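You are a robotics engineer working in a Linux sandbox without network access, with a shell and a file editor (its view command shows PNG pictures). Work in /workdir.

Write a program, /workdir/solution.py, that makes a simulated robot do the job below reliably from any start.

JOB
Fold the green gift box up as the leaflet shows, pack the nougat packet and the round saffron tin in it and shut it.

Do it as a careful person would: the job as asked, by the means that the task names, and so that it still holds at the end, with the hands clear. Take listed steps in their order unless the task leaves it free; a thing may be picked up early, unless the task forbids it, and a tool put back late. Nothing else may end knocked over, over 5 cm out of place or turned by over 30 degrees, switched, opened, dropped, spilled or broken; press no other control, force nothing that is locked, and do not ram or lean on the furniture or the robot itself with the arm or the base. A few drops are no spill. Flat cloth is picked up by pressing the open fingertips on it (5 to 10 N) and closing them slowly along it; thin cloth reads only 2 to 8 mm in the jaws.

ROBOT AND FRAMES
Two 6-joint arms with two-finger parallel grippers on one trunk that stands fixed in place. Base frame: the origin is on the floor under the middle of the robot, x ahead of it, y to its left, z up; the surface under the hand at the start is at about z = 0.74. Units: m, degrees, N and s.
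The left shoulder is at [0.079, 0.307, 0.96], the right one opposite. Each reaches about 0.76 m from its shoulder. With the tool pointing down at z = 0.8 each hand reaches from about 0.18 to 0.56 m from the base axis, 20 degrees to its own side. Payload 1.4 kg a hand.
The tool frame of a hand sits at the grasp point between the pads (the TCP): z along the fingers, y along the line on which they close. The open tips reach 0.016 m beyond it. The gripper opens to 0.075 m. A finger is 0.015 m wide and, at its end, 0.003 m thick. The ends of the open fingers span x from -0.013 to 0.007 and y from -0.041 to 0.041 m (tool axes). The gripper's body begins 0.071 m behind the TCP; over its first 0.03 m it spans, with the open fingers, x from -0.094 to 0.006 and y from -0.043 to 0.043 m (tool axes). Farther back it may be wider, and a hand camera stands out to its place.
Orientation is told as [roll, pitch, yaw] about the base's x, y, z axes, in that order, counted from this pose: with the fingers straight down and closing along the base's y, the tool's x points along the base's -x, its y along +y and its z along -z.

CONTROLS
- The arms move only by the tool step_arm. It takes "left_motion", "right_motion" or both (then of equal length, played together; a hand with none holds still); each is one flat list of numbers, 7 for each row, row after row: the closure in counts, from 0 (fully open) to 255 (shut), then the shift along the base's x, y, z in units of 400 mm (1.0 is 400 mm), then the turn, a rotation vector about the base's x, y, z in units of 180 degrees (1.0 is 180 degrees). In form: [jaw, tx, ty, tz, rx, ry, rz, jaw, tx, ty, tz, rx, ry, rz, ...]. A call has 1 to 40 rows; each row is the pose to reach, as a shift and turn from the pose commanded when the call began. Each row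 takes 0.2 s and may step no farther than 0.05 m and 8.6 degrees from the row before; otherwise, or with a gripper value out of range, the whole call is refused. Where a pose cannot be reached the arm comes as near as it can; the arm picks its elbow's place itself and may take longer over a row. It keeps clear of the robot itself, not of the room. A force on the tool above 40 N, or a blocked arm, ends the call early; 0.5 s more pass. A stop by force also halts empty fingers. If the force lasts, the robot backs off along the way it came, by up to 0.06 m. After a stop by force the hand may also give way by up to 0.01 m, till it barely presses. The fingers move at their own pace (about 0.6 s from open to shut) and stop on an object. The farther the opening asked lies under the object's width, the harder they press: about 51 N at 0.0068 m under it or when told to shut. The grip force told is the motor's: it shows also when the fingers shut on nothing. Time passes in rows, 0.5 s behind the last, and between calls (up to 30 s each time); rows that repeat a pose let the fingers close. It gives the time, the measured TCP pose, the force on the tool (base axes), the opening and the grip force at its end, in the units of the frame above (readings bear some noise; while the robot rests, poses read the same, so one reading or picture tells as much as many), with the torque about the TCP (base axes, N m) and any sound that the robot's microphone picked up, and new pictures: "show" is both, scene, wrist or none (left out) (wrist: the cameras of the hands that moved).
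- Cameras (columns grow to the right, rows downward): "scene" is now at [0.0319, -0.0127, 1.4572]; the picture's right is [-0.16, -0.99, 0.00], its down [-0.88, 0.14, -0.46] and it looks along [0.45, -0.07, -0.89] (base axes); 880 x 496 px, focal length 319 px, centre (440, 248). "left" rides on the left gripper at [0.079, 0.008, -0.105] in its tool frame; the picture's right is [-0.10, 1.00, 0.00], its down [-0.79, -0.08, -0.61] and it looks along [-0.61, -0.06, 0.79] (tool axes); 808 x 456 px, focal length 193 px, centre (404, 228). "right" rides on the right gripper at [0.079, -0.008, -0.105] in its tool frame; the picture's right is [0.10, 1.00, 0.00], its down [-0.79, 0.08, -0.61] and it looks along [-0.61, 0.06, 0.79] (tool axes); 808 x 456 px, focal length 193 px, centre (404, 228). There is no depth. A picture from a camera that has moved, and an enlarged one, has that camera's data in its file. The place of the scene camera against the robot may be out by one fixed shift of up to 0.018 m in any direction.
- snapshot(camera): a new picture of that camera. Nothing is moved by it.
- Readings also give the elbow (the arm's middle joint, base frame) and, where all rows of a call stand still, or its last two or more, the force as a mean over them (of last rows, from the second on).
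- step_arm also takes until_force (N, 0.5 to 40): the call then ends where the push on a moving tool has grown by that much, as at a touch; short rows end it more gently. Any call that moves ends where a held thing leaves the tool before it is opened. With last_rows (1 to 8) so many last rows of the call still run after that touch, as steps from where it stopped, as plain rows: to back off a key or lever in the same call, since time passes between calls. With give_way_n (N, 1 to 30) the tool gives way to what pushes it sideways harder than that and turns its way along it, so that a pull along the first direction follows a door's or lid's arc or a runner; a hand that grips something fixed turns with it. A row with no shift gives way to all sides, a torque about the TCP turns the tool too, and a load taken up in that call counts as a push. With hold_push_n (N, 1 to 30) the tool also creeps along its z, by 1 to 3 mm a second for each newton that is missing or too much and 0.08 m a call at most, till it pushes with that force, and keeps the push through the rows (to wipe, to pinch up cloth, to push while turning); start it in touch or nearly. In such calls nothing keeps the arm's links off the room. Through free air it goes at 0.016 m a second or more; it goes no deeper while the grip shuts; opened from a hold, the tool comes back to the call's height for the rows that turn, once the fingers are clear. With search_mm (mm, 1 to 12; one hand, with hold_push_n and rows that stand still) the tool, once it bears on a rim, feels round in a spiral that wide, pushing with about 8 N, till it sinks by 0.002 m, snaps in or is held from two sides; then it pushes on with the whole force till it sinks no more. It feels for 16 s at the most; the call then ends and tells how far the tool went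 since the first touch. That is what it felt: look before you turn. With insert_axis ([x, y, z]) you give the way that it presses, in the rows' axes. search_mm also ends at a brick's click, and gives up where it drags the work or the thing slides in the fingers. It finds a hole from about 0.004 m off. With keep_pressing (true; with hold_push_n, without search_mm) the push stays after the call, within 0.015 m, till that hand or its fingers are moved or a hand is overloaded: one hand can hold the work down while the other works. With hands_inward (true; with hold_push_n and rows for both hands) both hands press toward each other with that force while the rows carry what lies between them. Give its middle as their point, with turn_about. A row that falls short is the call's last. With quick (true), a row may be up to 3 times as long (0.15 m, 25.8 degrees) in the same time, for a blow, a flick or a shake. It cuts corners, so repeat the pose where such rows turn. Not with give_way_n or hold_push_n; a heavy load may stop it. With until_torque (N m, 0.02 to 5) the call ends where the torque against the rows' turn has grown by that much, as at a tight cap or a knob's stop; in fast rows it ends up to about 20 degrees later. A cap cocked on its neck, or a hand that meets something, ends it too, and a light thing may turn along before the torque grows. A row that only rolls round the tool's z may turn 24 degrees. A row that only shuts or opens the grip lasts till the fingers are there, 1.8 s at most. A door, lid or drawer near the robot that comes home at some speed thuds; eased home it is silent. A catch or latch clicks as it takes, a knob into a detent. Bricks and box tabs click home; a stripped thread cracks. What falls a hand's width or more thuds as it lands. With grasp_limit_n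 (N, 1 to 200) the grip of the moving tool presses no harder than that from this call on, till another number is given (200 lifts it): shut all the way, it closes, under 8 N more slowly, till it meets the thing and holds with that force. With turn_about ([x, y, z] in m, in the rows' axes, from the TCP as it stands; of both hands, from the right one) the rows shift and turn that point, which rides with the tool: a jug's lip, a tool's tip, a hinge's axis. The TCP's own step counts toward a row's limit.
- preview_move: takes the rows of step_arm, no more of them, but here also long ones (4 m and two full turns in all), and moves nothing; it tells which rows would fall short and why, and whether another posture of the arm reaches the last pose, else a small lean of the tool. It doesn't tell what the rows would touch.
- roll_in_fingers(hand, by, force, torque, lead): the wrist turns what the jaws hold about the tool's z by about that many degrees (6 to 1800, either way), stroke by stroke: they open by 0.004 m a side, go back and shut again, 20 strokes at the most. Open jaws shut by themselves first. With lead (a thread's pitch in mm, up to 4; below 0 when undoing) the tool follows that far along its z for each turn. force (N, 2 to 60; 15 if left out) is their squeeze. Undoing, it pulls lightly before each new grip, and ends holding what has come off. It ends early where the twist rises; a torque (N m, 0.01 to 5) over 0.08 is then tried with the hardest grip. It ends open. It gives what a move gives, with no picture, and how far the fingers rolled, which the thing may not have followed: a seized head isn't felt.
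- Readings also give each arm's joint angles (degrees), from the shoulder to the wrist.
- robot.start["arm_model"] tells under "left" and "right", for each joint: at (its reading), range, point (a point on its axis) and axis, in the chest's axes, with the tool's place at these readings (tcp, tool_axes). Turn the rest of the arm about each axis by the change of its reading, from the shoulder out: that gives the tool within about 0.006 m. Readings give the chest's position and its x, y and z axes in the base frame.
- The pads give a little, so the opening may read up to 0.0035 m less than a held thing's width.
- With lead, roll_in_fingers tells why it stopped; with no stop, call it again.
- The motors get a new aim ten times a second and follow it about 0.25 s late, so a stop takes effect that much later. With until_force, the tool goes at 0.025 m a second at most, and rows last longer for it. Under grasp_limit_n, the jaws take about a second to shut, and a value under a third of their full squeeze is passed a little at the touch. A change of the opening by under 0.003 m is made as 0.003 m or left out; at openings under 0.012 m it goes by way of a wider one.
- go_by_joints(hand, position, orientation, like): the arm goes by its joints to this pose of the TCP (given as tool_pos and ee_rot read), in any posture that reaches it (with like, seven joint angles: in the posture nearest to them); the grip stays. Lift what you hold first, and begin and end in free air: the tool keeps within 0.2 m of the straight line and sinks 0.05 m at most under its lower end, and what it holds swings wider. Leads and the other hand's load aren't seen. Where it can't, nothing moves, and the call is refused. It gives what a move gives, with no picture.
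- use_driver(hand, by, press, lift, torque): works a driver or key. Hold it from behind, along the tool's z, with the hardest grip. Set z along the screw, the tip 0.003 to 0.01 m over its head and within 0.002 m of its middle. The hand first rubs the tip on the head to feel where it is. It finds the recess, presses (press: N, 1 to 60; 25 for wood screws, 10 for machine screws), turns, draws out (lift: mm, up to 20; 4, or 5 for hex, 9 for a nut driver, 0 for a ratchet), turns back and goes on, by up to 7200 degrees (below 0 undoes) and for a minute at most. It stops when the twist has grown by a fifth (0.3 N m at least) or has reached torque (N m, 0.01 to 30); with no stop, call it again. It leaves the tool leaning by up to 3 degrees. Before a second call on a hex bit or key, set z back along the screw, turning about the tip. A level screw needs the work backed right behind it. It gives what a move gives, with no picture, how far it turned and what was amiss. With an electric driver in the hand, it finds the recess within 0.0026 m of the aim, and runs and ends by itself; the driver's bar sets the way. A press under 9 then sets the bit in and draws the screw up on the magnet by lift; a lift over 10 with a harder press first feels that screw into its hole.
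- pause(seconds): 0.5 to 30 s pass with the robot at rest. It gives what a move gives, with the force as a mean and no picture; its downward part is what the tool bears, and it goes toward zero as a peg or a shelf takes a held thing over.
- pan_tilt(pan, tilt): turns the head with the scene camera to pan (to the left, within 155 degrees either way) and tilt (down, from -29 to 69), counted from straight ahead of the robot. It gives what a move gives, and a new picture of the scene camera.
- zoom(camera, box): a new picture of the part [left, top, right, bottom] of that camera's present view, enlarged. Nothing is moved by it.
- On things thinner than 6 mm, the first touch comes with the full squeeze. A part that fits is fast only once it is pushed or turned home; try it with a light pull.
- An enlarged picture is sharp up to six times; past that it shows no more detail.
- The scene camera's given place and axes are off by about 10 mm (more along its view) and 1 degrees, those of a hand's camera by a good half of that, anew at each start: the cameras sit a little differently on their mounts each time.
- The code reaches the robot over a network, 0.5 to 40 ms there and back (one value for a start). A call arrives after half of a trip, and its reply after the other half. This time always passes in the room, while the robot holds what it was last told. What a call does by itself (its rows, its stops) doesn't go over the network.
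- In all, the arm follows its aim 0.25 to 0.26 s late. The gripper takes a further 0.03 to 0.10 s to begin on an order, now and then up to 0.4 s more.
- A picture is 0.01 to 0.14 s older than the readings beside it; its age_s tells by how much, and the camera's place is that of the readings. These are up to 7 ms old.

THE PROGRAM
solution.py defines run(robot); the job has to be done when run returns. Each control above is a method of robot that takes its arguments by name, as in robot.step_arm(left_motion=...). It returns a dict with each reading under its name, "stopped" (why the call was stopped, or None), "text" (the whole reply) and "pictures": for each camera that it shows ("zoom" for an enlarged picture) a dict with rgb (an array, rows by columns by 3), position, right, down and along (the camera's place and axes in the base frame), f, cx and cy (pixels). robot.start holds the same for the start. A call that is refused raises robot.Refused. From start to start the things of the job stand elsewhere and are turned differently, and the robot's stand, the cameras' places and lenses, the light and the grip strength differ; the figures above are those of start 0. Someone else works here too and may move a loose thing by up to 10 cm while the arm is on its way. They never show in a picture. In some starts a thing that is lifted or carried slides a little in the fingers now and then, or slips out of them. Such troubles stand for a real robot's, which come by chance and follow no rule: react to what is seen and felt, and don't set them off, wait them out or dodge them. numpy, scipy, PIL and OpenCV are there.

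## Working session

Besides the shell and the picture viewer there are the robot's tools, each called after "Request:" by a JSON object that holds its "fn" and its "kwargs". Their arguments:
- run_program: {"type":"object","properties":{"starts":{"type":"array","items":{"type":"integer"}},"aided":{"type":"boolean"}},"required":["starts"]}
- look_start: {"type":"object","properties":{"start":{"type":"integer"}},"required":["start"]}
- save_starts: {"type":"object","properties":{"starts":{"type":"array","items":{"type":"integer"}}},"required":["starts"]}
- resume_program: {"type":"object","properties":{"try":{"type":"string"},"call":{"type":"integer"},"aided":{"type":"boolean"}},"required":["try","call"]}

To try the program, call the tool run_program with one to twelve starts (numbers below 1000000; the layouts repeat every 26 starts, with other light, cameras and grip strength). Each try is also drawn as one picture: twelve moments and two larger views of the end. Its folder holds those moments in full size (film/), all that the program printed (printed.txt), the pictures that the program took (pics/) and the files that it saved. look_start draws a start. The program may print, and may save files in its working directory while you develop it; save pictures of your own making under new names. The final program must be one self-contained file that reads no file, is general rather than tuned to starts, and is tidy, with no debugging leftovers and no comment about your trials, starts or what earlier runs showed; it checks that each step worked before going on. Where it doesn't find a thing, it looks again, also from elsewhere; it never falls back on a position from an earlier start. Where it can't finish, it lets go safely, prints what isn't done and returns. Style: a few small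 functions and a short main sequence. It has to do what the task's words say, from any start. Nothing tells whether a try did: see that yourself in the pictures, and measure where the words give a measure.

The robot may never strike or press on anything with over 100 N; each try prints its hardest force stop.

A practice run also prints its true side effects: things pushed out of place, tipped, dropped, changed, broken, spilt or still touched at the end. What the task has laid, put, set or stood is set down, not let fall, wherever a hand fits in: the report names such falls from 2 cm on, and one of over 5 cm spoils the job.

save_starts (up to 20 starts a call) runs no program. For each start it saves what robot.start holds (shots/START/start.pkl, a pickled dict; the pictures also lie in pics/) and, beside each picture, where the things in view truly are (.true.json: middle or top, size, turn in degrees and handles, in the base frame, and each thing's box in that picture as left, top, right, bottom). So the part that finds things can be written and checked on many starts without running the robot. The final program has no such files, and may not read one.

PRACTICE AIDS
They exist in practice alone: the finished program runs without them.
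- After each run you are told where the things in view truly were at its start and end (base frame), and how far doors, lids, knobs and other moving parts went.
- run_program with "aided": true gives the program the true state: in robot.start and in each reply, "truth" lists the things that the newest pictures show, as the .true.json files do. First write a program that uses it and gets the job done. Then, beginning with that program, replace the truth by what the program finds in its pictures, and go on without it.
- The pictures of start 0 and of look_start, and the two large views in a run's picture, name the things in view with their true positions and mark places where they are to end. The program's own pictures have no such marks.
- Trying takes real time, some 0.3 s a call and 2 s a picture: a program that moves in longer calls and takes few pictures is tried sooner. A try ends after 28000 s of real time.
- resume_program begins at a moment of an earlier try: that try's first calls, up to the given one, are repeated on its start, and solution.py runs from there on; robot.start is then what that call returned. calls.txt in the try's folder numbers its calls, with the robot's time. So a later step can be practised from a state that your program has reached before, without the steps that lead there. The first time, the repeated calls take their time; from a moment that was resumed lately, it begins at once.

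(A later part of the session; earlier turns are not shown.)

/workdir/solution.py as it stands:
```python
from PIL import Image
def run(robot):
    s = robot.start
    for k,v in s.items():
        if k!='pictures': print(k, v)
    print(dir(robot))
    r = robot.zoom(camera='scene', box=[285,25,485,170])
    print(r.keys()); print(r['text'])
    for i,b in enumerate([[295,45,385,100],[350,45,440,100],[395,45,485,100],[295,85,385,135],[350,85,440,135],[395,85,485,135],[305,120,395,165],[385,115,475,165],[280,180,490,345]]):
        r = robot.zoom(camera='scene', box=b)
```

View /workdir/pics/leaf.png

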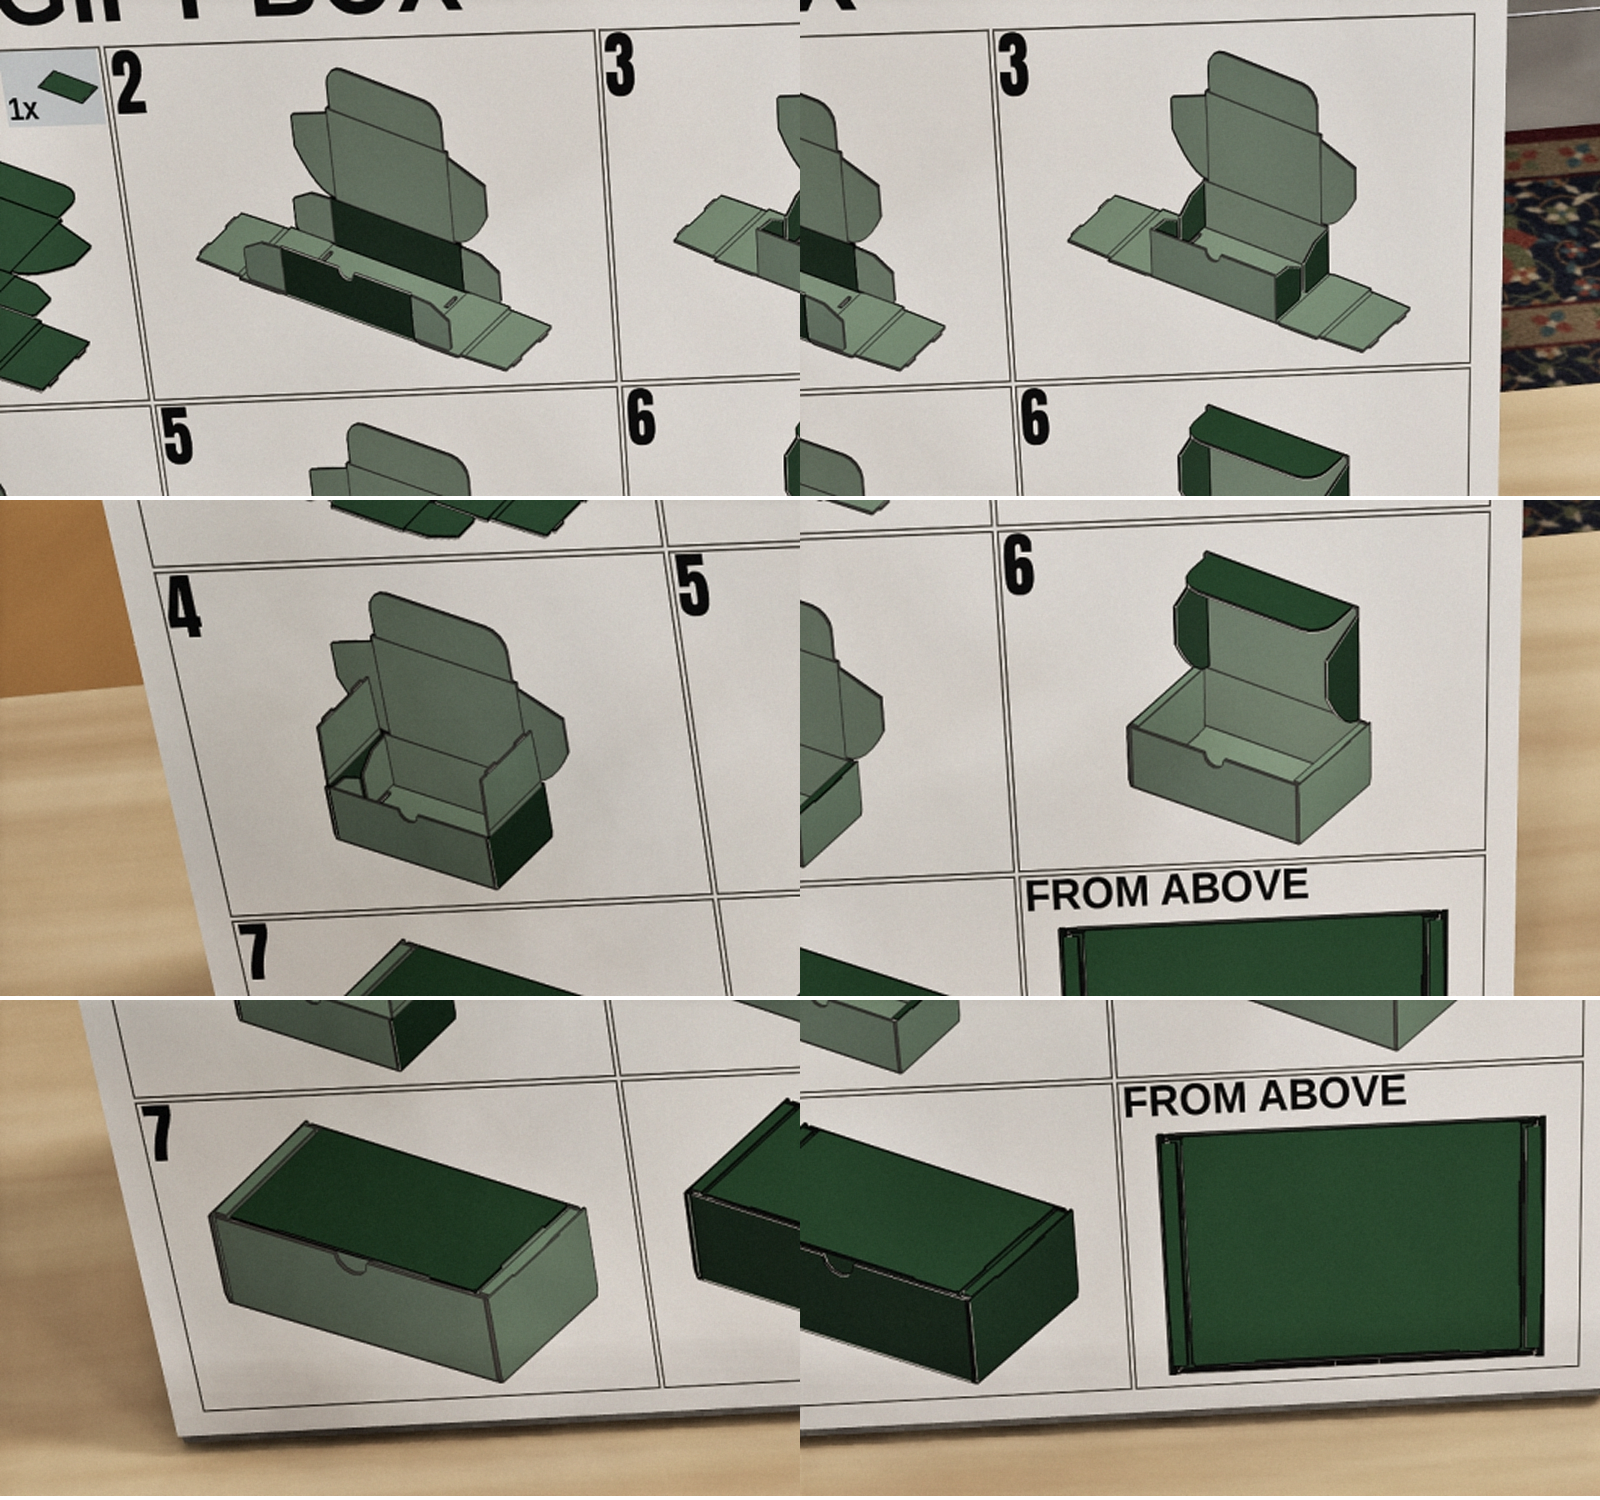

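View /workdir/pics/starts.png

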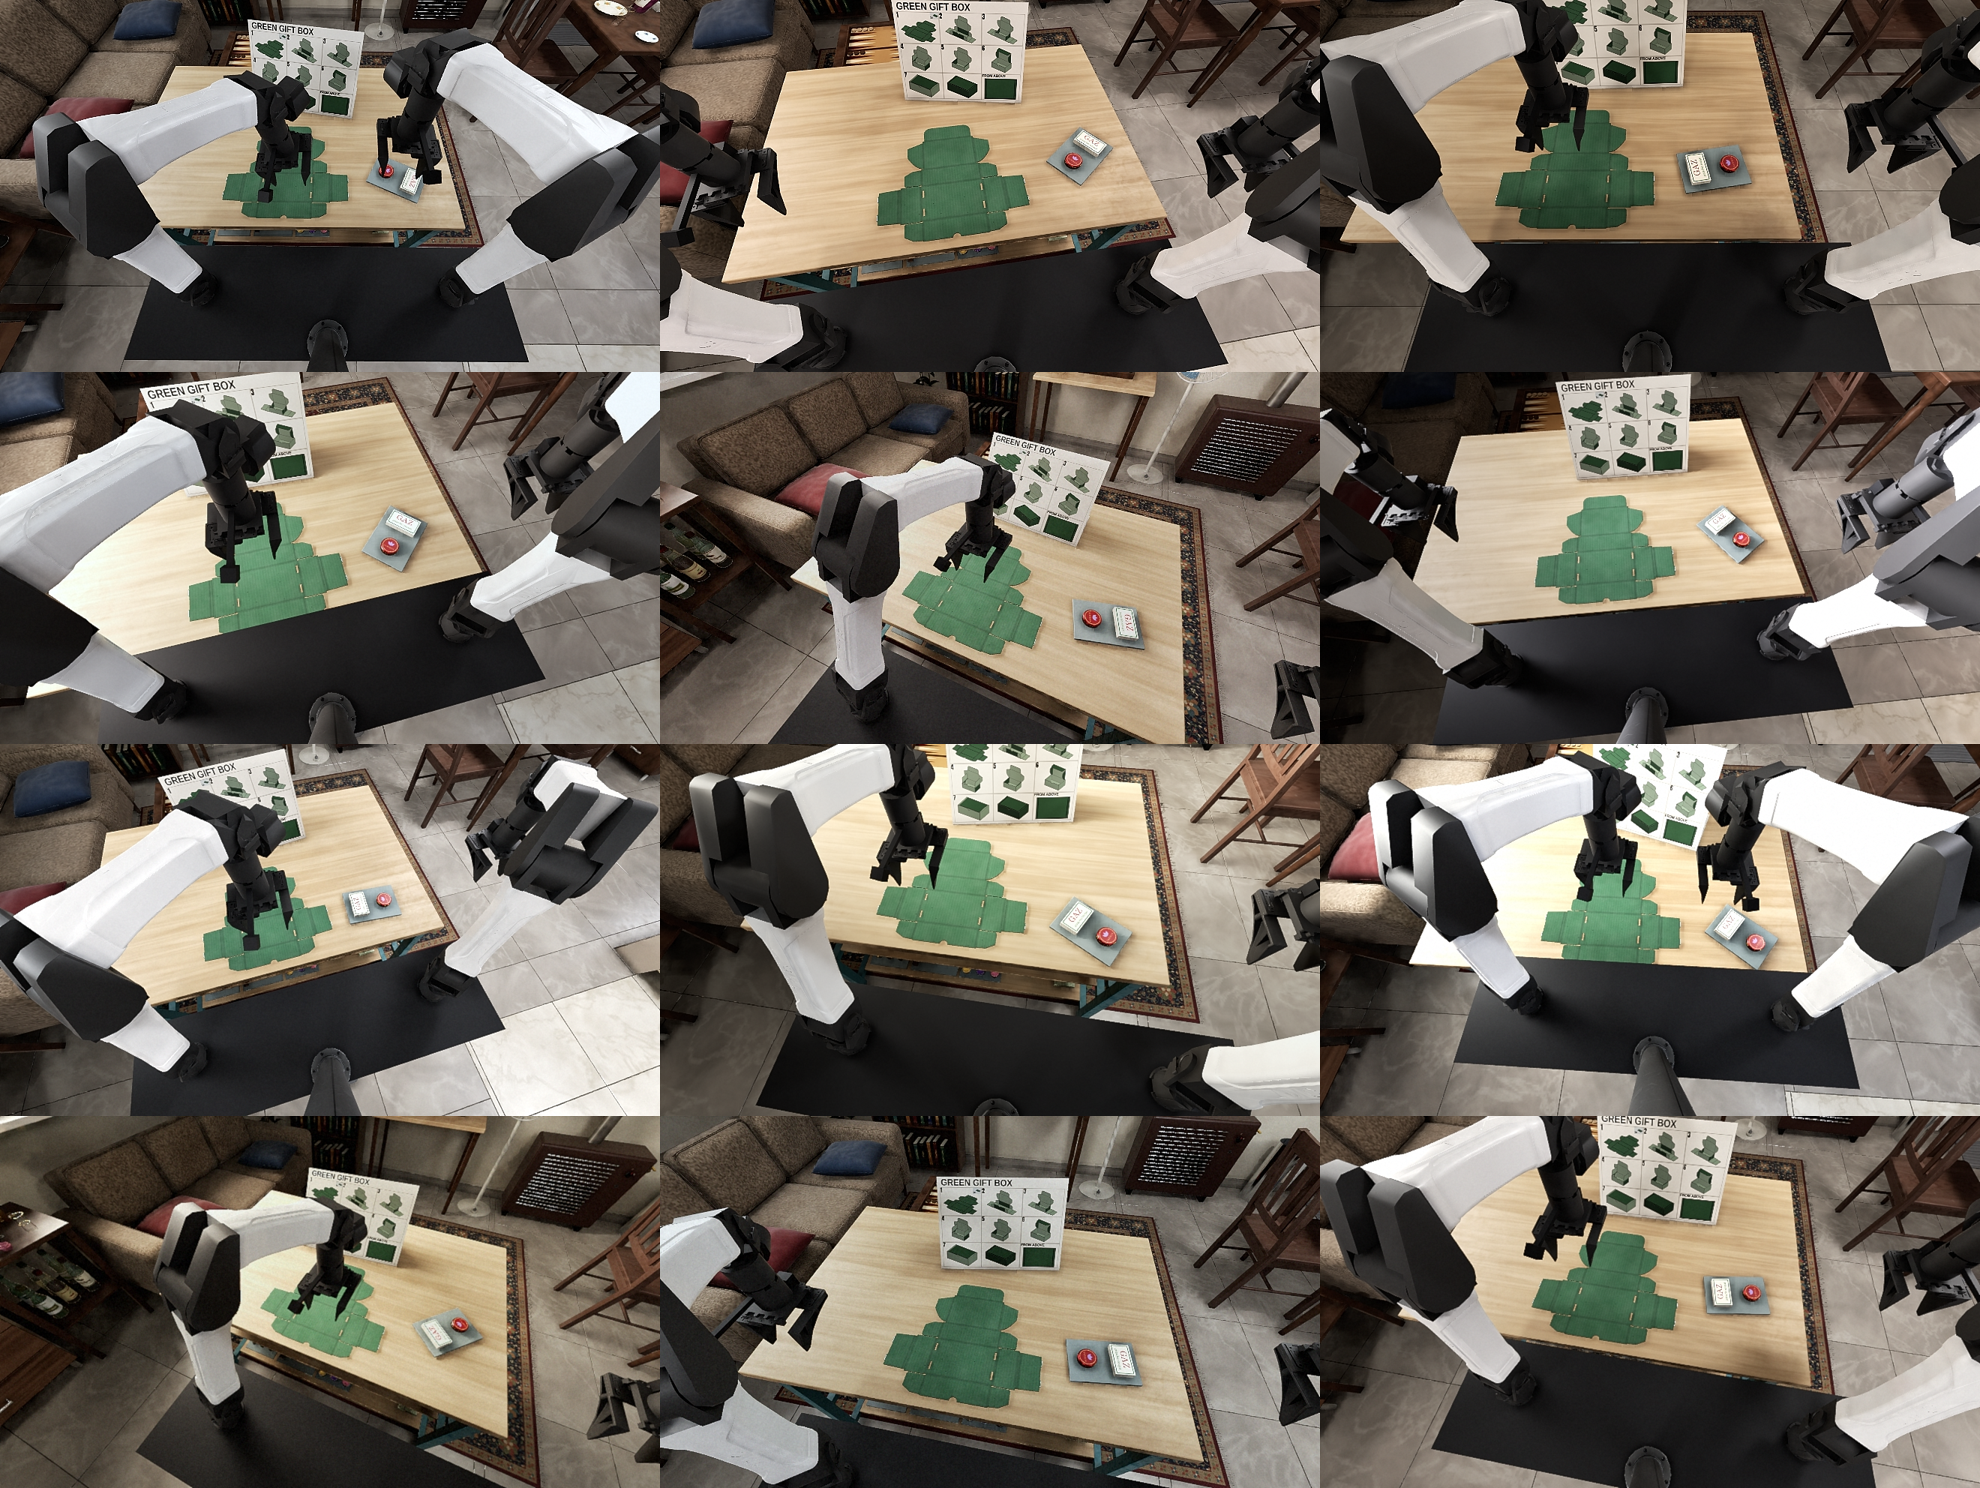

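```bash
cd /workdir; cat runs/001_start0/pics/010_zoom.json; python3 - <<'EOF'
import json, numpy as np, cv2
c=json.load(open('runs/001_start0/pics/010_zoom.json'))
im=cv2.imread('runs/001_start0/pics/010_zoom.png')
P=np.array(c['position']);R=np.array([c['right'],c['down'],c['along']])
s=0.0004
xs=np.arange(0.70,0.19,-s); ys=np.arange(0.32,-0.22,-s)
X,Y=np.meshgrid(xs,ys,indexing='ij')
Q=(np.stack([X,Y,np.full_like(X,0.743)],-1)-P)@R.T
u=(c['cx']+c['f']*Q[...,0]/Q[...,2]).astype(np.float32);v=(c['cy']+c['f']*Q[...,1]/Q[...,2]).astype(np.float32)
o=cv2.remap(im,u,v,cv2.INTER_CUBIC)
cv2.imwrite('pics/rect.png',o)
import pickle
for s in range(13):
    names=set()
    for cam in ['scene','left','right']:
        t=json.load(open(f'/workdir/shots/{s}/pics/000_{cam}.true.json'))['things']
        b=[x for x in t if x['name']=='green gift box']
        for x in t:
            if 'pivot' in x and b and x['name'] not in names:
                names.add(x['name'])
                if any(k in x['name'] for k in ['front wall','back wall','lid','tuck','flap']): print(s,x['name'],np.round(np.array(x['pivot'])-b[0]['centre'],4),np.round(np.array(x['centre'])-b[0]['centre'],4),x['axis'],x['shut_open'],len(t))
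EOF
```

```text
{"position": [0.0319, -0.0127, 1.4572], "right": [-0.1612, -0.9869, 0.0], "down": [-0.8759, 0.1431, -0.4608], "along": [0.4548, -0.0743, -0.8875], "f": 958.9, "cx": 605.3, "cy": 204.4, "age_s": 0.111}0 green gift box right lid wing [ 0.169 -0.082  0.   ] [ 0.171 -0.104  0.   ] [-1.0, 0.0, 0.0] [90.0, 0.0] 16
1 green gift box front wall [-0.056  0.     0.   ] [-0.086  0.     0.   ] [0.0, 1.0, 0.0] [90.0, 0.0] 16
1 green gift box back wall [0.057 0.    0.   ] [0.086 0.    0.   ] [0.0, -1.0, 0.0] [90.0, 0.0] 16
2 green gift box front wall [-0.056  0.     0.   ] [-0.086  0.     0.   ] [0.0, 1.0, 0.0] [90.0, 0.0] 12
2 green gift box left lid wing [0.169 0.082 0.   ] [0.171 0.103 0.   ] [1.0, 0.0, 0.0] [90.0, 0.0] 12
3 green gift box back wall [0.057 0.    0.   ] [0.086 0.    0.   ] [0.0, -1.0, 0.0] [90.0, 0.0] 16
3 green gift box front wall [-0.056  0.     0.   ] [-0.086  0.     0.   ] [0.0, 1.0, 0.0] [90.0, 0.0] 16
3 green gift box lid [0.116 0.    0.   ] [0.171 0.    0.   ] [0.0, -1.0, 0.0] [90.0, 0.0] 16
4 green gift box front wall [-0.056  0.     0.   ] [-0.086  0.     0.   ] [0.0, 1.0, 0.0] [90.0, 0.0] 16
4 green gift box back wall [0.057 0.    0.   ] [0.086 0.    0.   ] [0.0, -1.0, 0.0] [90.0, 0.0] 16
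4 green gift box lid [0.116 0.    0.   ] [0.171 0.    0.   ] [0.0, -1.0, 0.0] [90.0, 0.0] 16
5 green gift box front wall [-0.056  0.     0.   ] [-0.086  0.     0.   ] [0.0, 1.0, 0.0] [90.0, 0.0] 16
5 green gift box back wall [0.057 0.    0.   ] [0.086 0.    0.   ] [0.0, -1.0, 0.0] [90.0, 0.0] 16
5 green gift box lid [0.116 0.    0.   ] [0.171 0.    0.   ] [0.0, -1.0, 0.0] [90.0, 0.0] 16
6 green gift box left lid wing [0.169 0.082 0.   ] [0.171 0.103 0.   ] [1.0, 0.0, 0.0] [90.0, 0.0] 14
6 green gift box back wall [0.057 0.    0.   ] [0.086 0.    0.   ] [0.0, -1.0, 0.0] [90.0, 0.0] 14
6 green gift box front wall [-0.056  0.     0.   ] [-0.086  0.     0.   ] [0.0, 1.0, 0.0] [90.0, 0.0] 14
6 green gift box lid [0.116 0.    0.   ] [0.171 0.    0.   ] [0.0, -1.0, 0.0] [90.0, 0.0] 14
7 green gift box front wall [-0.056  0.     0.   ] [-0.086  0.     0.   ] [0.0, 1.0, 0.0] [90.0, 0.0] 16
7 green gift box back wall [0.057 0.    0.   ] [0.086 0.    0.   ] [0.0, -1.0, 0.0] [90.0, 0.0] 16
8 green gift box front wall [-0.056  0.     0.   ] [-0.086  0.     0.   ] [0.0, 1.0, 0.0] [90.0, 0.0] 16
8 green gift box back wall [0.057 0.    0.   ] [0.086 0.    0.   ] [0.0, -1.0, 0.0] [90.0, 0.0] 16
9 green gift box back wall [0.057 0.    0.   ] [0.086 0.    0.   ] [0.0, -1.0, 0.0] [90.0, 0.0] 16
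9 green gift box front wall [-0.056  0.     0.   ] [-0.086  0.     0.   ] [0.0, 1.0, 0.0] [90.0, 0.0] 16
9 green gift box lid [0.116 0.    0.   ] [0.171 0.    0.   ] [0.0, -1.0, 0.0] [90.0, 0.0] 16
10 green gift box front wall [-0.056  0.     0.   ] [-0.086  0.     0.   ] [0.0, 1.0, 0.0] [90.0, 0.0] 16
10 green gift box back wall [0.057 0.    0.   ] [0.086 0.    0.   ] [0.0, -1.0, 0.0] [90.0, 0.0] 16
11 green gift box front wall [-0.056  0.     0.   ] [-0.086  0.     0.   ] [0.0, 1.0, 0.0] [90.0, 0.0] 13
11 green gift box left lid wing [0.169 0.082 0.   ] [0.171 0.103 0.   ] [1.0, 0.0, 0.0] [90.0, 0.0] 13
11 green gift box back wall [0.057 0.    0.   ] [0.086 0.    0.   ] [0.0, -1.0, 0.0] [90.0, 0.0] 13
12 green gift box front wall [-0.056  0.     0.   ] [-0.086  0.     0.   ] [0.0, 1.0, 0.0] [90.0, 0.0] 16
12 green gift box back wall [0.057 0.    0.   ] [0.086 0.    0.   ] [0.0, -1.0, 0.0] [90.0, 0.0] 16
12 green gift box lid [0.116 0.    0.   ] [0.171 0.    0.   ] [0.0, -1.0, 0.0] [90.0, 0.0] 16
```

View /workdir/pics/rect.png

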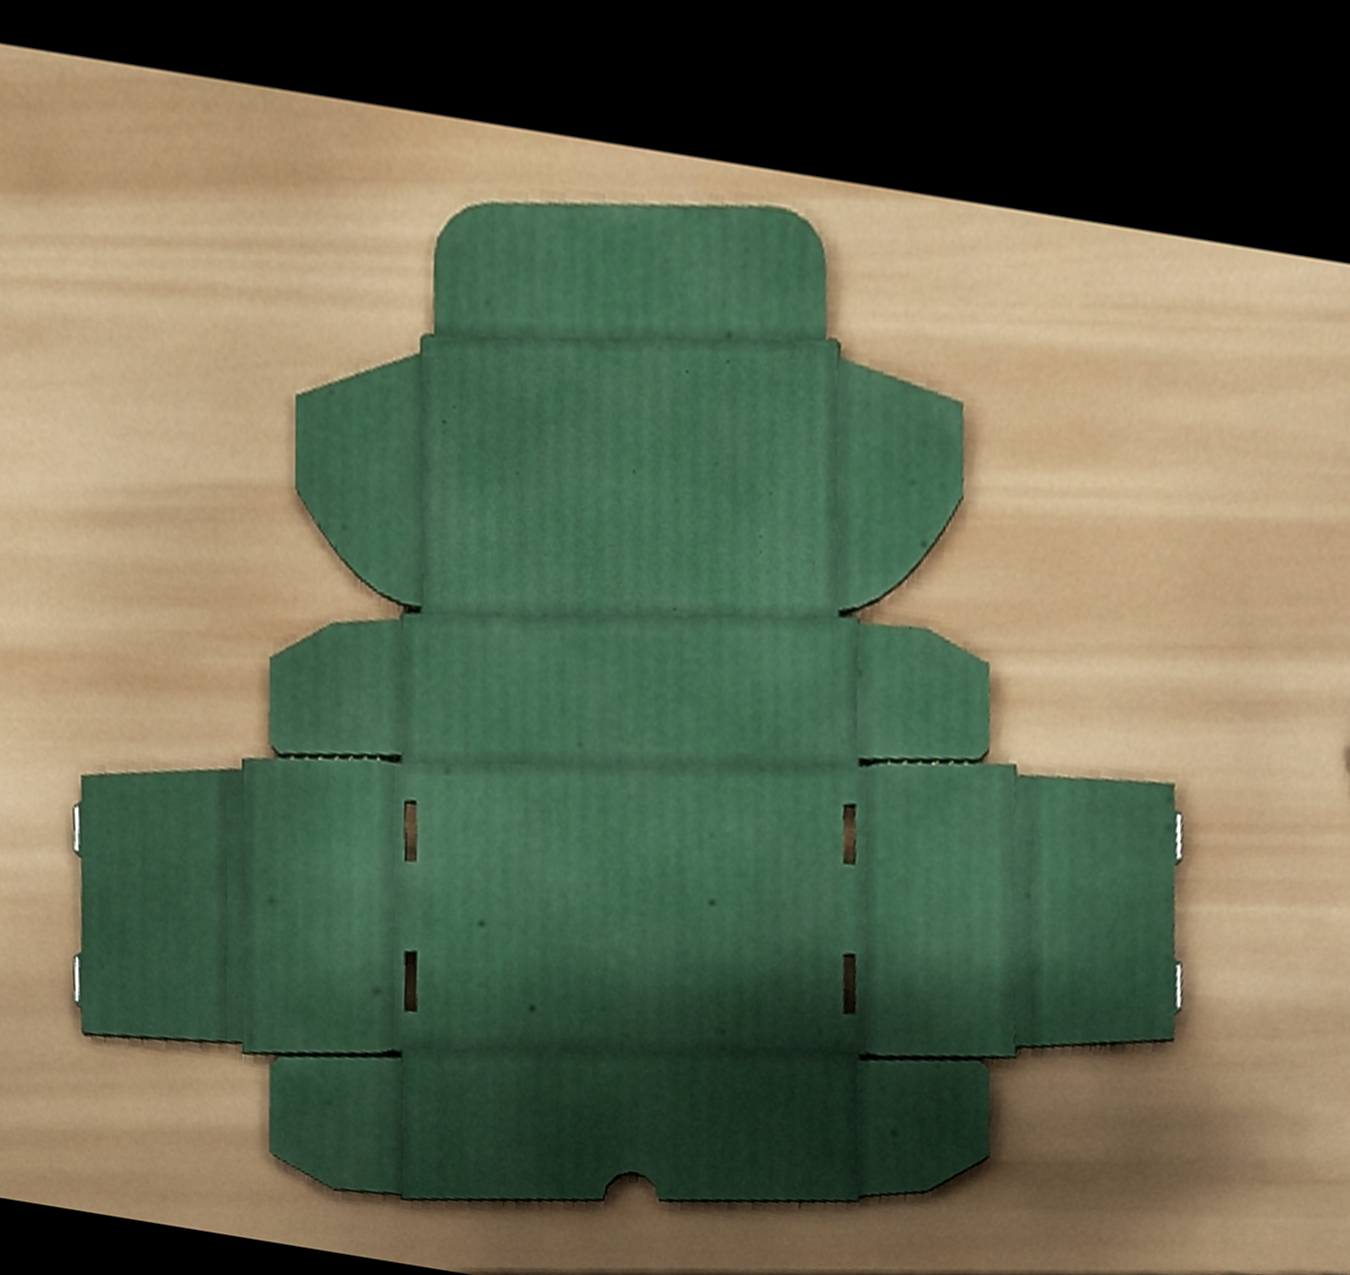

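```bash
mkdir -p /workdir/dev && cd /workdir && cat > dev/lib0.py <<'EOF'
import numpy as np, cv2, time
from scipy.spatial.transform import Rotation as Rot
R0 = np.diag([-1., 1., -1.])
def rpy(r=0, p=0, y=0): return Rot.from_euler('xyz', [r, p, y], degrees=True).as_matrix() @ R0
def to_rpy(R): return Rot.from_matrix(R @ R0).as_euler('xyz', degrees=True)
def rotv(R): return Rot.from_matrix(R).as_rotvec()
def expv(v): return Rot.from_rotvec(v).as_matrix()
np.set_printoptions(precision=4, suppress=True, linewidth=200)
class Arms:
    def __init__(s, robot):
        s.r = robot; s.last = robot.start
        s.p = {h: np.array(robot.start[h + '_tool_pos']) for h in ('left', 'right')}
        s.R = {h: rpy(*robot.start[h + '_ee_rot']) for h in ('left', 'right')}
        s.j = {h: 0 for h in ('left', 'right')}
    def go(s, step=0.03, turn=7, hold=1, **kw):
        tg = {h: kw.pop(h) for h in ('left', 'right') if h in kw}
        n = 1
        for h, (p, R, j) in tg.items():
            n = max(n, int(np.ceil(np.linalg.norm(np.array(p) - s.p[h]) / step)), int(np.ceil(np.degrees(np.linalg.norm(rotv(R @ s.R[h].T))) / turn)))
        for h, (p, R, j) in tg.items():
            d = np.array(p) - s.p[h]; w = rotv(R @ s.R[h].T)
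            kw[h + '_motion'] = [float(x) for i in range(1, n + 1 + hold) for x in [j, *(d * min(1, i / n) / 0.4), *(w * min(1, i / n) / np.pi)]]
            s.p[h] = np.array(p, float); s.R[h] = R; s.j[h] = j
        t = time.time()
        s.last = r = s.r.step_arm(**kw)
        for h in tg:
            print(h, 'cmd', s.p[h], 'err', (np.array(r[h + '_tool_pos']) - s.p[h]) * 1000, 'rot', np.degrees(rotv(rpy(*r[h + '_ee_rot']) @ s.R[h].T)).round(1), 'F', r[h + '_ft_force'], 'q', r[h + '_joint angles'], r['stopped'], 't', r['clock'])
        return r
EOF
cat > dev/e1.py <<'EOF'
def run(robot):
    A = Arms(robot)
    r = A.go(right=([0.35,-0.05,0.95], rpy(0,0,0), 0), left=([0.33,0.2,0.95], rpy(0,0,0), 0))
    print(r['text'])
    r = A.go(right=([0.40,-0.08,1.0], rpy(0,-60,0), 0), left=([0.40,0.1,1.0], rpy(0,-60,0), 255), show='both')
    robot.zoom(camera='scene', box=[280,80,560,260])
    r = A.go(right=([0.30,-0.03,1.0], rpy(0,-90,70), 0), left=([0.33,0.1,1.0], rpy(90,0,0)@R0@rpy(0,0,0) if 0 else Rot.from_euler('x',-80,degrees=True).as_matrix()@rpy(0,0,0), 255), show='both')
    print(r['text'])
    robot.zoom(camera='scene', box=[230,120,630,345])
EOF
cat > b.sh <<'EOF'
#!/bin/bash
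cd /workdir; cat "$@" > solution.py; python3 -m py_compile solution.py
EOF
chmod +x b.sh; ./b.sh dev/lib0.py dev/e1.py
```

```text
(no output)
```

Request:
{"fn": "run_program", "kwargs": {"starts": [0]}}

```text
start 0: the program ran to its end; ended at 9 s after 5 calls; force stops 0; side effects: none; picture: runs/003_start0/film.png
truly, at the start (base frame, m): green gift box middle [0.345, 0.05, 0.741], turned -90.0 degrees; nougat packet middle [0.385, -0.315, 0.756], turned -75.0 degrees; green gift box inside top [0.349, 0.05, 0.743], turned -90.0 degrees; round saffron tin middle [0.296, -0.338, 0.756], turned -75.0 degrees; sweets board middle [0.339, -0.327, 0.744], turned -75.0 degrees; green gift box left inner wall middle [0.345, 0.238, 0.741], turned to 0.0 degrees (shut 90.0, open 0.0); green gift box left wall top middle [0.345, 0.206, 0.741], turned to 0.0 degrees (shut 90.0, open 0.0); green gift box right inner wall middle [0.345, -0.138, 0.741], turned to 0.0 degrees (shut 90.0, open 0.0); green gift box left outer wall middle [0.345, 0.173, 0.741], turned to -0.0 degrees (shut 90.0, open 0.0); green gift box right wall top middle [0.345, -0.106, 0.741], turned to 0.0 degrees (shut 90.0, open 0.0); green gift box left front ear middle [0.26, 0.165, 0.741], turned to -0.0 degrees (shut 90.0, open 0.0); green gift box right outer wall middle [0.345, -0.073, 0.741], turned to -0.0 degrees (shut 90.0, open 0.0); green gift box left back ear middle [0.43, 0.165, 0.741], turned to 0.0 degrees (shut 90.0, open 0.0); green gift box right back ear middle [0.43, -0.065, 0.741], turned to 0.0 degrees (shut 90.0, open 0.0); green gift box right front ear middle [0.26, -0.065, 0.741], turned to -0.0 degrees (shut 90.0, open 0.0); green gift box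 right lid wing middle [0.516, -0.054, 0.741], turned to 0.0 degrees (shut 90.0, open 0.0)
truly, at the end (base frame, m): green gift box middle [0.345, 0.05, 0.741], turned -90.0 degrees; nougat packet middle [0.385, -0.315, 0.756], turned -75.0 degrees; green gift box inside top [0.349, 0.05, 0.743], turned -90.0 degrees; round saffron tin middle [0.296, -0.338, 0.756], turned -75.0 degrees; green gift box right front ear middle [0.26, -0.065, 0.741], turned to -0.0 degrees (shut 90.0, open 0.0); green gift box right outer wall middle [0.345, -0.073, 0.741], turned to -0.0 degrees (shut 90.0, open 0.0); green gift box front wall middle [0.259, 0.05, 0.741], turned to 0.0 degrees (shut 90.0, open 0.0); green gift box right wall top middle [0.345, -0.106, 0.741], turned to 0.0 degrees (shut 90.0, open 0.0); green gift box left outer wall middle [0.345, 0.173, 0.741], turned to -0.0 degrees (shut 90.0, open 0.0); green gift box left front ear middle [0.26, 0.165, 0.741], turned to -0.0 degrees (shut 90.0, open 0.0); green gift box right inner wall middle [0.345, -0.138, 0.741], turned to 0.0 degrees (shut 90.0, open 0.0); green gift box left wall top middle [0.345, 0.206, 0.741], turned to 0.0 degrees (shut 90.0, open 0.0); green gift box right back ear middle [0.43, -0.065, 0.741], turned to 0.0 degrees (shut 90.0, open 0.0); green gift box back wall middle [0.431, 0.05, 0.741], turned to -0.0 degrees (shut 90.0, open 0.0); green gift box left back ear middle [0.43, 0.165, 0.741], turned to 0.0 degrees (shut 90.0, open 0.0); green gift box left inner wall middle [0.345, 0.238, 0.741], turned to 0.0 degrees (shut 90.0, open 0.0)
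truly, parts that move: green gift box left inner wall turns from 90 (shut) to 0 (open) degrees: 0 at the start, 0 to 0 on the way, 0 at the end; green gift box left wall top turns from 90 (shut) to 0 (open) degrees: 0 at the start, 0 to 0 on the way, 0 at the end; green gift box right inner wall turns from 90 (shut) to 0 (open) degrees: 0 at the start, 0 to 0 on the way, 0 at the end; green gift box left outer wall turns from 90 (shut) to 0 (open) degrees: -0 at the start, -0 to -0 on the way, -0 at the end; green gift box right wall top turns from 90 (shut) to 0 (open) degrees: 0 at the start, 0 to 0 on the way, 0 at the end; green gift box left front ear turns from 90 (shut) to 0 (open) degrees: -0 at the start, -0 to -0 on the way, -0 at the end; green gift box right outer wall turns from 90 (shut) to 0 (open) degrees: -0 at the start, -0 to -0 on the way, -0 at the end; green gift box left back ear turns from 90 (shut) to 0 (open) degrees: 0 at the start, 0 to 0 on the way, 0 at the end
.3 -0.8] rot [ 0.   0.3 -0.5] F [-2.5, 1.2, -1.3] q [17.3, 12.2, 0.0, 98.1, 70.0, 89.9, 16.8] None t 2.8
right cmd [ 0.35 -0.05  0.95] err [-2.1  2.   2.4] rot [ 1.3 -0.2  0.8] F [-2.9, -2.6, -1.4] q [36.9, 32.3, 0.0, 69.2, 77.6, 89.1, 36.1] None t 2.8
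clock: 2.8
left_tool_pos: [0.3264, 0.2033, 0.9492]
left_ee_rot: [0.0, 0.3, -0.5]
left_ft_force: [-2.5, 1.2, -1.3]
left_torque: [0.01, 0.02, -0.01]
left_grip_width: 0.075
left_grasp_force: 0.1
left_joint angles: [17.3, 12.2, 0.0, 98.1, 70.0, 89.9, 16.8]
left_elbow: [0.1321, 0.277, 1.218]
right_tool_pos: [0.3479, -0.048, 0.9524]
right_ee_rot: [1.3, -0.2, 0.8]
right_ft_force: [-2.9, -2.6, -1.4]
right_torque: [0.03, -0.01, 0.02]
right_grip_width: 0.075
right_grasp_force: 0.0
right_joint angles: [36.9, 32.3, 0.0, 69.2, 77.6, 89.1, 36.1]
right_elbow: [0.1891, -0.203, 1.183]
left joints allow a turn about the tool's z of: [140.0, -100.0]
right joints allow a turn about the tool's z of: [80.0, -160.0]
chest position: [0.0001, 0.0001, 0.9602]
chest axes: [[1.0, 0.0, 0.0], [0.0, 1.0, 0.0], [0.0, 0.0, 1.0]]
head pan, tilt: [-9.3, 62.6]
left cmd [0.4 0.1 1. ] err [ 0.4 -1.6 -5.3] rot [-0.   1.7 -0.2] F [1.8, -1.0, 1.0] q [42.2, -5.0, 0.0, 121.6, 13.1, 124.7, 25.3] None t 5.3
right cmd [ 0.4  -0.08  1.  ] err [ 0.5  1.3 -5.8] rot [0.1 1.7 0.1] F [2.8, 0.9, 0.8] q [44.9, -1.8, 0.0, 118.5, 14.3, 126.8, 27.6] None t 5.3
left cmd [0.33 0.1  1.  ] err [ 1.3 -1.8  0.5] rot [ 1.  -1.   0.1] F [0.1, 0.4, 1.1] q [7.0, 8.3, 0.0, 125.6, 13.0, 13.1, 32.8] None t 9.0
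right cmd [ 0.3  -0.03  1.  ] err [1.7 2.7 3.5] rot [-0.   0.4 -0.6] F [-0.6, 0.9, 2.3] q [32.5, -14.2, 0.0, 159.7, -55.2, 53.1, 0.3] None t 9.0
clock: 9.0
left_tool_pos: [0.3313, 0.0982, 1.0005]
left_ee_rot: [-79.0, -1.0, 0.1]
left_ft_force: [0.1, 0.4, 1.1]
left_torque: [0.03, 0.01, 0.04]
left_grip_width: 0.0
left_grasp_force: 38.8
left_joint angles: [7.0, 8.3, 0.0, 125.6, 13.0, 13.1, 32.8]
left_elbow: [0.118, 0.2932, 1.2209]
right_tool_pos: [0.3017, -0.0273, 1.0035]
right_ee_rot: [66.4, -89.6, 3.0]
right_ft_force: [-0.6, 0.9, 2.3]
right_torque: [-0.03, 0.07, -0.04]
right_grip_width: 0.075
right_grasp_force: 0.0
right_joint angles: [32.5, -14.2, 0.0, 159.7, -55.2, 53.1, 0.3]
right_elbow: [0.0219, -0.324, 1.2161]
left joints allow a turn about the tool's z of: [160.0, -80.0]
right joints allow a turn about the tool's z of: [110.0, -110.0]
chest position: [0.0001, 0.0001, 0.9602]
chest axes: [[1.0, 0.0, 0.0], [0.0, 1.0, 0.0], [0.0, 0.0, 1.0]]
head pan, tilt: [-9.3, 62.6]
```

```bash
cd /workdir; cat runs/002*/printed.txt; cat runs/002*/calls.txt; ls runs/002*/pics
```

```text
cat: 'runs/002*/printed.txt': No such file or directory
cat: 'runs/002*/calls.txt': No such file or directory
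ls: cannot access 'runs/002*/pics': No such file or directory
```

```bash
cd /workdir; cat runs/003*/calls.txt | cut -c1-200; ls runs/003*/pics; cat > dev/m.py <<'EOF'
import sys,glob
from PIL import Image, ImageDraw
# usage: m.py out cols width files...
out,cols,w=sys.argv[1],int(sys.argv[2]),int(sys.argv[3]); fs=sys.argv[4:]
h=int(w*496/880); rows=(len(fs)+cols-1)//cols
W=Image.new('RGB',(cols*w,rows*h),'white')
for k,f in enumerate(fs):
    im=Image.open(f).convert('RGB'); s=min(w/im.width,h/im.height)
    im=im.resize((int(im.width*s),int(im.height*s)),Image.LANCZOS)
    d=ImageDraw.Draw(im); n=f.split('/')[-1][:-4]; d.rectangle([0,0,7*len(n),12],fill='black'); d.text((2,0),n,fill='yellow')
    W.paste(im,((k%cols)*w,(k//cols)*h))
W.save(out)
EOF
python3 dev/m.py pics/a.png 2 880 runs/003*/pics/*zoom.png runs/003*/pics/004_left.png runs/003*/pics/004_right.png
```

```text
1 2.8 s step_arm
2 5.3 s step_arm
3 5.3 s zoom
4 9.0 s step_arm
5 9.0 s zoom
000_left.json
000_left.png
000_right.json
000_right.png
000_scene.json
000_scene.png
002_left.json
002_left.png
002_right.json
002_right.png
002_scene.json
002_scene.png
003_zoom.json
003_zoom.png
004_left.json
004_left.png
004_right.json
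004_right.png
004_scene.json
004_scene.png
005_zoom.json
005_zoom.png
```

View /workdir/pics/a.png

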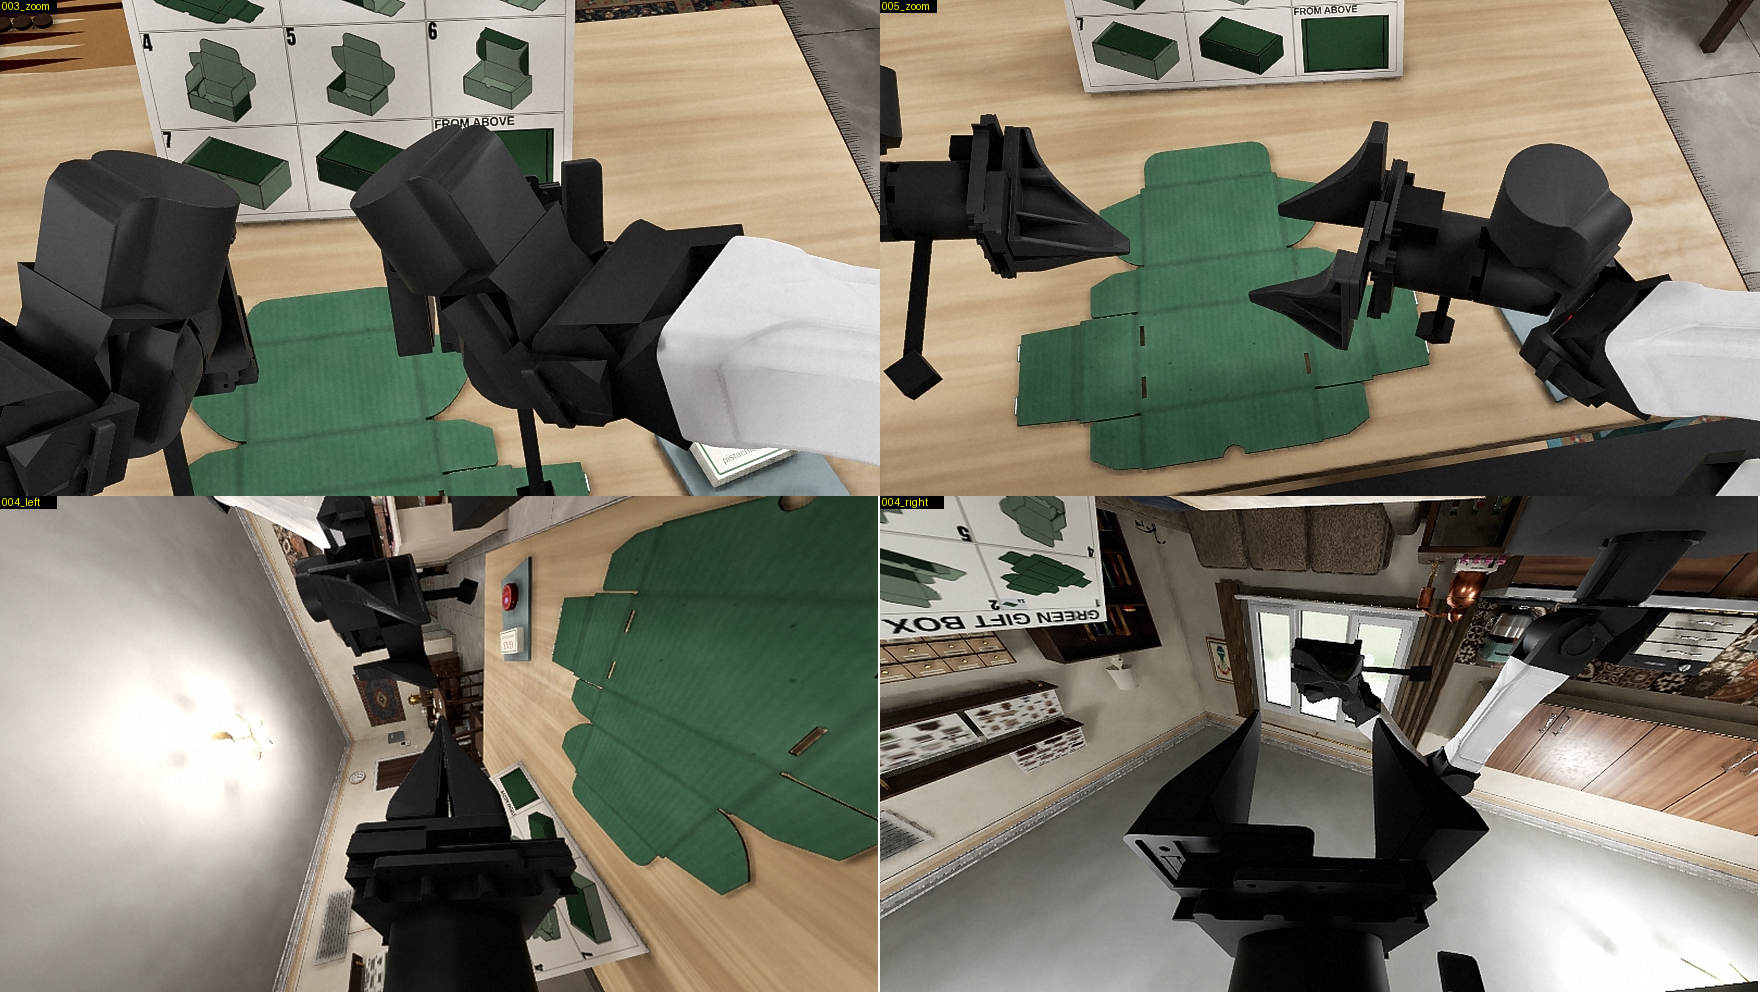

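```bash
cd /workdir; cat > dev/e2.py <<'EOF'
import pickle
def proj(c, p):
    q = np.array([c['right'], c['down'], c['along']]) @ (np.array(p) - c['position'])
    return np.array([c['cx'] + c['f'] * q[0] / q[2], c['cy'] + c['f'] * q[1] / q[2]])
def run(robot):
    A = Arms(robot)
    c = robot.start['pictures']['scene']
    C = np.array(c['position']); out=[]
    p = np.array([0.30, 0.05, 1.05])
    z = np.array([0, -1., 0]); mid = p - 0.04*z
    v = (C - mid); v -= z * (v @ z); v /= np.linalg.norm(v)
    for name, R, j in [('side', np.array([np.cross(v, z), v, z]).T, 255), ('side2', np.array([np.cross(-v, z), -v, z]).T, 255), ('top', np.array([v, np.cross(z, v), z]).T, 255), ('topo', np.array([v, np.cross(z, v), z]).T, 0)]:
        if name == 'side2': continue
        r = A.go(left=(p, R, j), hold=4)
        u = proj(c, mid - 0.02 * z)
        zz = robot.zoom(camera='scene', box=[int(u[0]-100), int(u[1]-75), int(u[0]+100), int(u[1]+75)])
        out.append((name, zz['pictures']['zoom'], r['left_tool_pos'], r['left_ee_rot']))
    pickle.dump(out, open('grip.pkl', 'wb'))
EOF
./b.sh dev/lib0.py dev/e2.py
```

```text
(no output)
```

Request:
{"fn": "run_program", "kwargs": {"starts": [0]}}

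```text
start 0: the program ran to its end; ended at 7 s after 6 calls; force stops 0; side effects: none; picture: runs/004_start0/film.png
truly, at the start (base frame, m): green gift box middle [0.345, 0.05, 0.741], turned -90.0 degrees; nougat packet middle [0.385, -0.315, 0.756], turned -75.0 degrees; green gift box inside top [0.349, 0.05, 0.743], turned -90.0 degrees; round saffron tin middle [0.296, -0.338, 0.756], turned -75.0 degrees; sweets board middle [0.339, -0.327, 0.744], turned -75.0 degrees; green gift box left inner wall middle [0.345, 0.238, 0.741], turned to 0.0 degrees (shut 90.0, open 0.0); green gift box left wall top middle [0.345, 0.206, 0.741], turned to 0.0 degrees (shut 90.0, open 0.0); green gift box right inner wall middle [0.345, -0.138, 0.741], turned to 0.0 degrees (shut 90.0, open 0.0); green gift box left outer wall middle [0.345, 0.173, 0.741], turned to -0.0 degrees (shut 90.0, open 0.0); green gift box right wall top middle [0.345, -0.106, 0.741], turned to 0.0 degrees (shut 90.0, open 0.0); green gift box left front ear middle [0.26, 0.165, 0.741], turned to -0.0 degrees (shut 90.0, open 0.0); green gift box right outer wall middle [0.345, -0.073, 0.741], turned to -0.0 degrees (shut 90.0, open 0.0); green gift box left back ear middle [0.43, 0.165, 0.741], turned to 0.0 degrees (shut 90.0, open 0.0); green gift box right back ear middle [0.43, -0.065, 0.741], turned to 0.0 degrees (shut 90.0, open 0.0); green gift box right front ear middle [0.26, -0.065, 0.741], turned to -0.0 degrees (shut 90.0, open 0.0); green gift box right lid wing middle [0.516, -0.054, 0.741], turned to 0.0 degrees (shut 90.0, open 0.0)
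truly, at the end (base frame, m): green gift box middle [0.345, 0.05, 0.741], turned -90.0 degrees; nougat packet middle [0.385, -0.315, 0.756], turned -75.0 degrees; green gift box inside top [0.349, 0.05, 0.743], turned -90.0 degrees; round saffron tin middle [0.296, -0.338, 0.756], turned -75.0 degrees; sweets board middle [0.339, -0.327, 0.744], turned -75.0 degrees; green gift box left inner wall middle [0.345, 0.238, 0.741], turned to 0.0 degrees (shut 90.0, open 0.0); green gift box left wall top middle [0.345, 0.206, 0.741], turned to 0.0 degrees (shut 90.0, open 0.0); green gift box left outer wall middle [0.345, 0.173, 0.741], turned to -0.0 degrees (shut 90.0, open 0.0); green gift box right inner wall middle [0.345, -0.138, 0.741], turned to 0.0 degrees (shut 90.0, open 0.0); green gift box left front ear middle [0.26, 0.165, 0.741], turned to -0.0 degrees (shut 90.0, open 0.0); green gift box right wall top middle [0.345, -0.106, 0.741], turned to 0.0 degrees (shut 90.0, open 0.0); green gift box left back ear middle [0.43, 0.165, 0.741], turned to 0.0 degrees (shut 90.0, open 0.0); green gift box right outer wall middle [0.345, -0.073, 0.741], turned to -0.0 degrees (shut 90.0, open 0.0); green gift box right back ear middle [0.43, -0.065, 0.741], turned to 0.0 degrees (shut 90.0, open 0.0); green gift box right front ear middle [0.26, -0.065, 0.741], turned to -0.0 degrees (shut 90.0, open 0.0); green gift box left lid wing middle [0.516, 0.153, 0.741], turned to 0.0 degrees (shut 90.0, open 0.0)
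truly, parts that move: green gift box left inner wall turns from 90 (shut) to 0 (open) degrees: 0 at the start, 0 to 0 on the way, 0 at the end; green gift box left wall top turns from 90 (shut) to 0 (open) degrees: 0 at the start, 0 to 0 on the way, 0 at the end; green gift box right inner wall turns from 90 (shut) to 0 (open) degrees: 0 at the start, 0 to 0 on the way, 0 at the end; green gift box left outer wall turns from 90 (shut) to 0 (open) degrees: -0 at the start, -0 to -0 on the way, -0 at the end; green gift box right wall top turns from 90 (shut) to 0 (open) degrees: 0 at the start, 0 to 0 on the way, 0 at the end; green gift box left front ear turns from 90 (shut) to 0 (open) degrees: -0 at the start, -0 to -0 on the way, -0 at the end; green gift box right outer wall turns from 90 (shut) to 0 (open) degrees: -0 at the start, -0 to -0 on the way, -0 at the end; green gift box left back ear turns from 90 (shut) to 0 (open) degrees: 0 at the start, 0 to 0 on the way, 0 at the end
left cmd [0.3  0.05 1.05] err [ -2.  298.9 -86.2] rot [ 27.6 -91.4 -92.3] F [-2.6, -0.1, -1.0] q [-13.9, 18.6, 0.0, 91.8, 86.5, 87.3, 2.3] None t 1.4
left cmd [0.3  0.05 1.05] err [ -2.1 294.5 -83.6] rot [ 91.7 -90.2  26.5] F [1.5, -0.1, 1.2] q [-39.3, -55.2, 0.0, 164.6, 4.7, 46.0, 1.0] None t 5.3
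left cmd [0.3  0.05 1.05] err [ -2.2 293.7 -83.7] rot [ 91.3 -90.2  26.5] F [0.8, -0.6, 1.6] q [-39.5, -54.9, 0.0, 164.7, 4.6, 45.4, 1.0] None t 7.4
```

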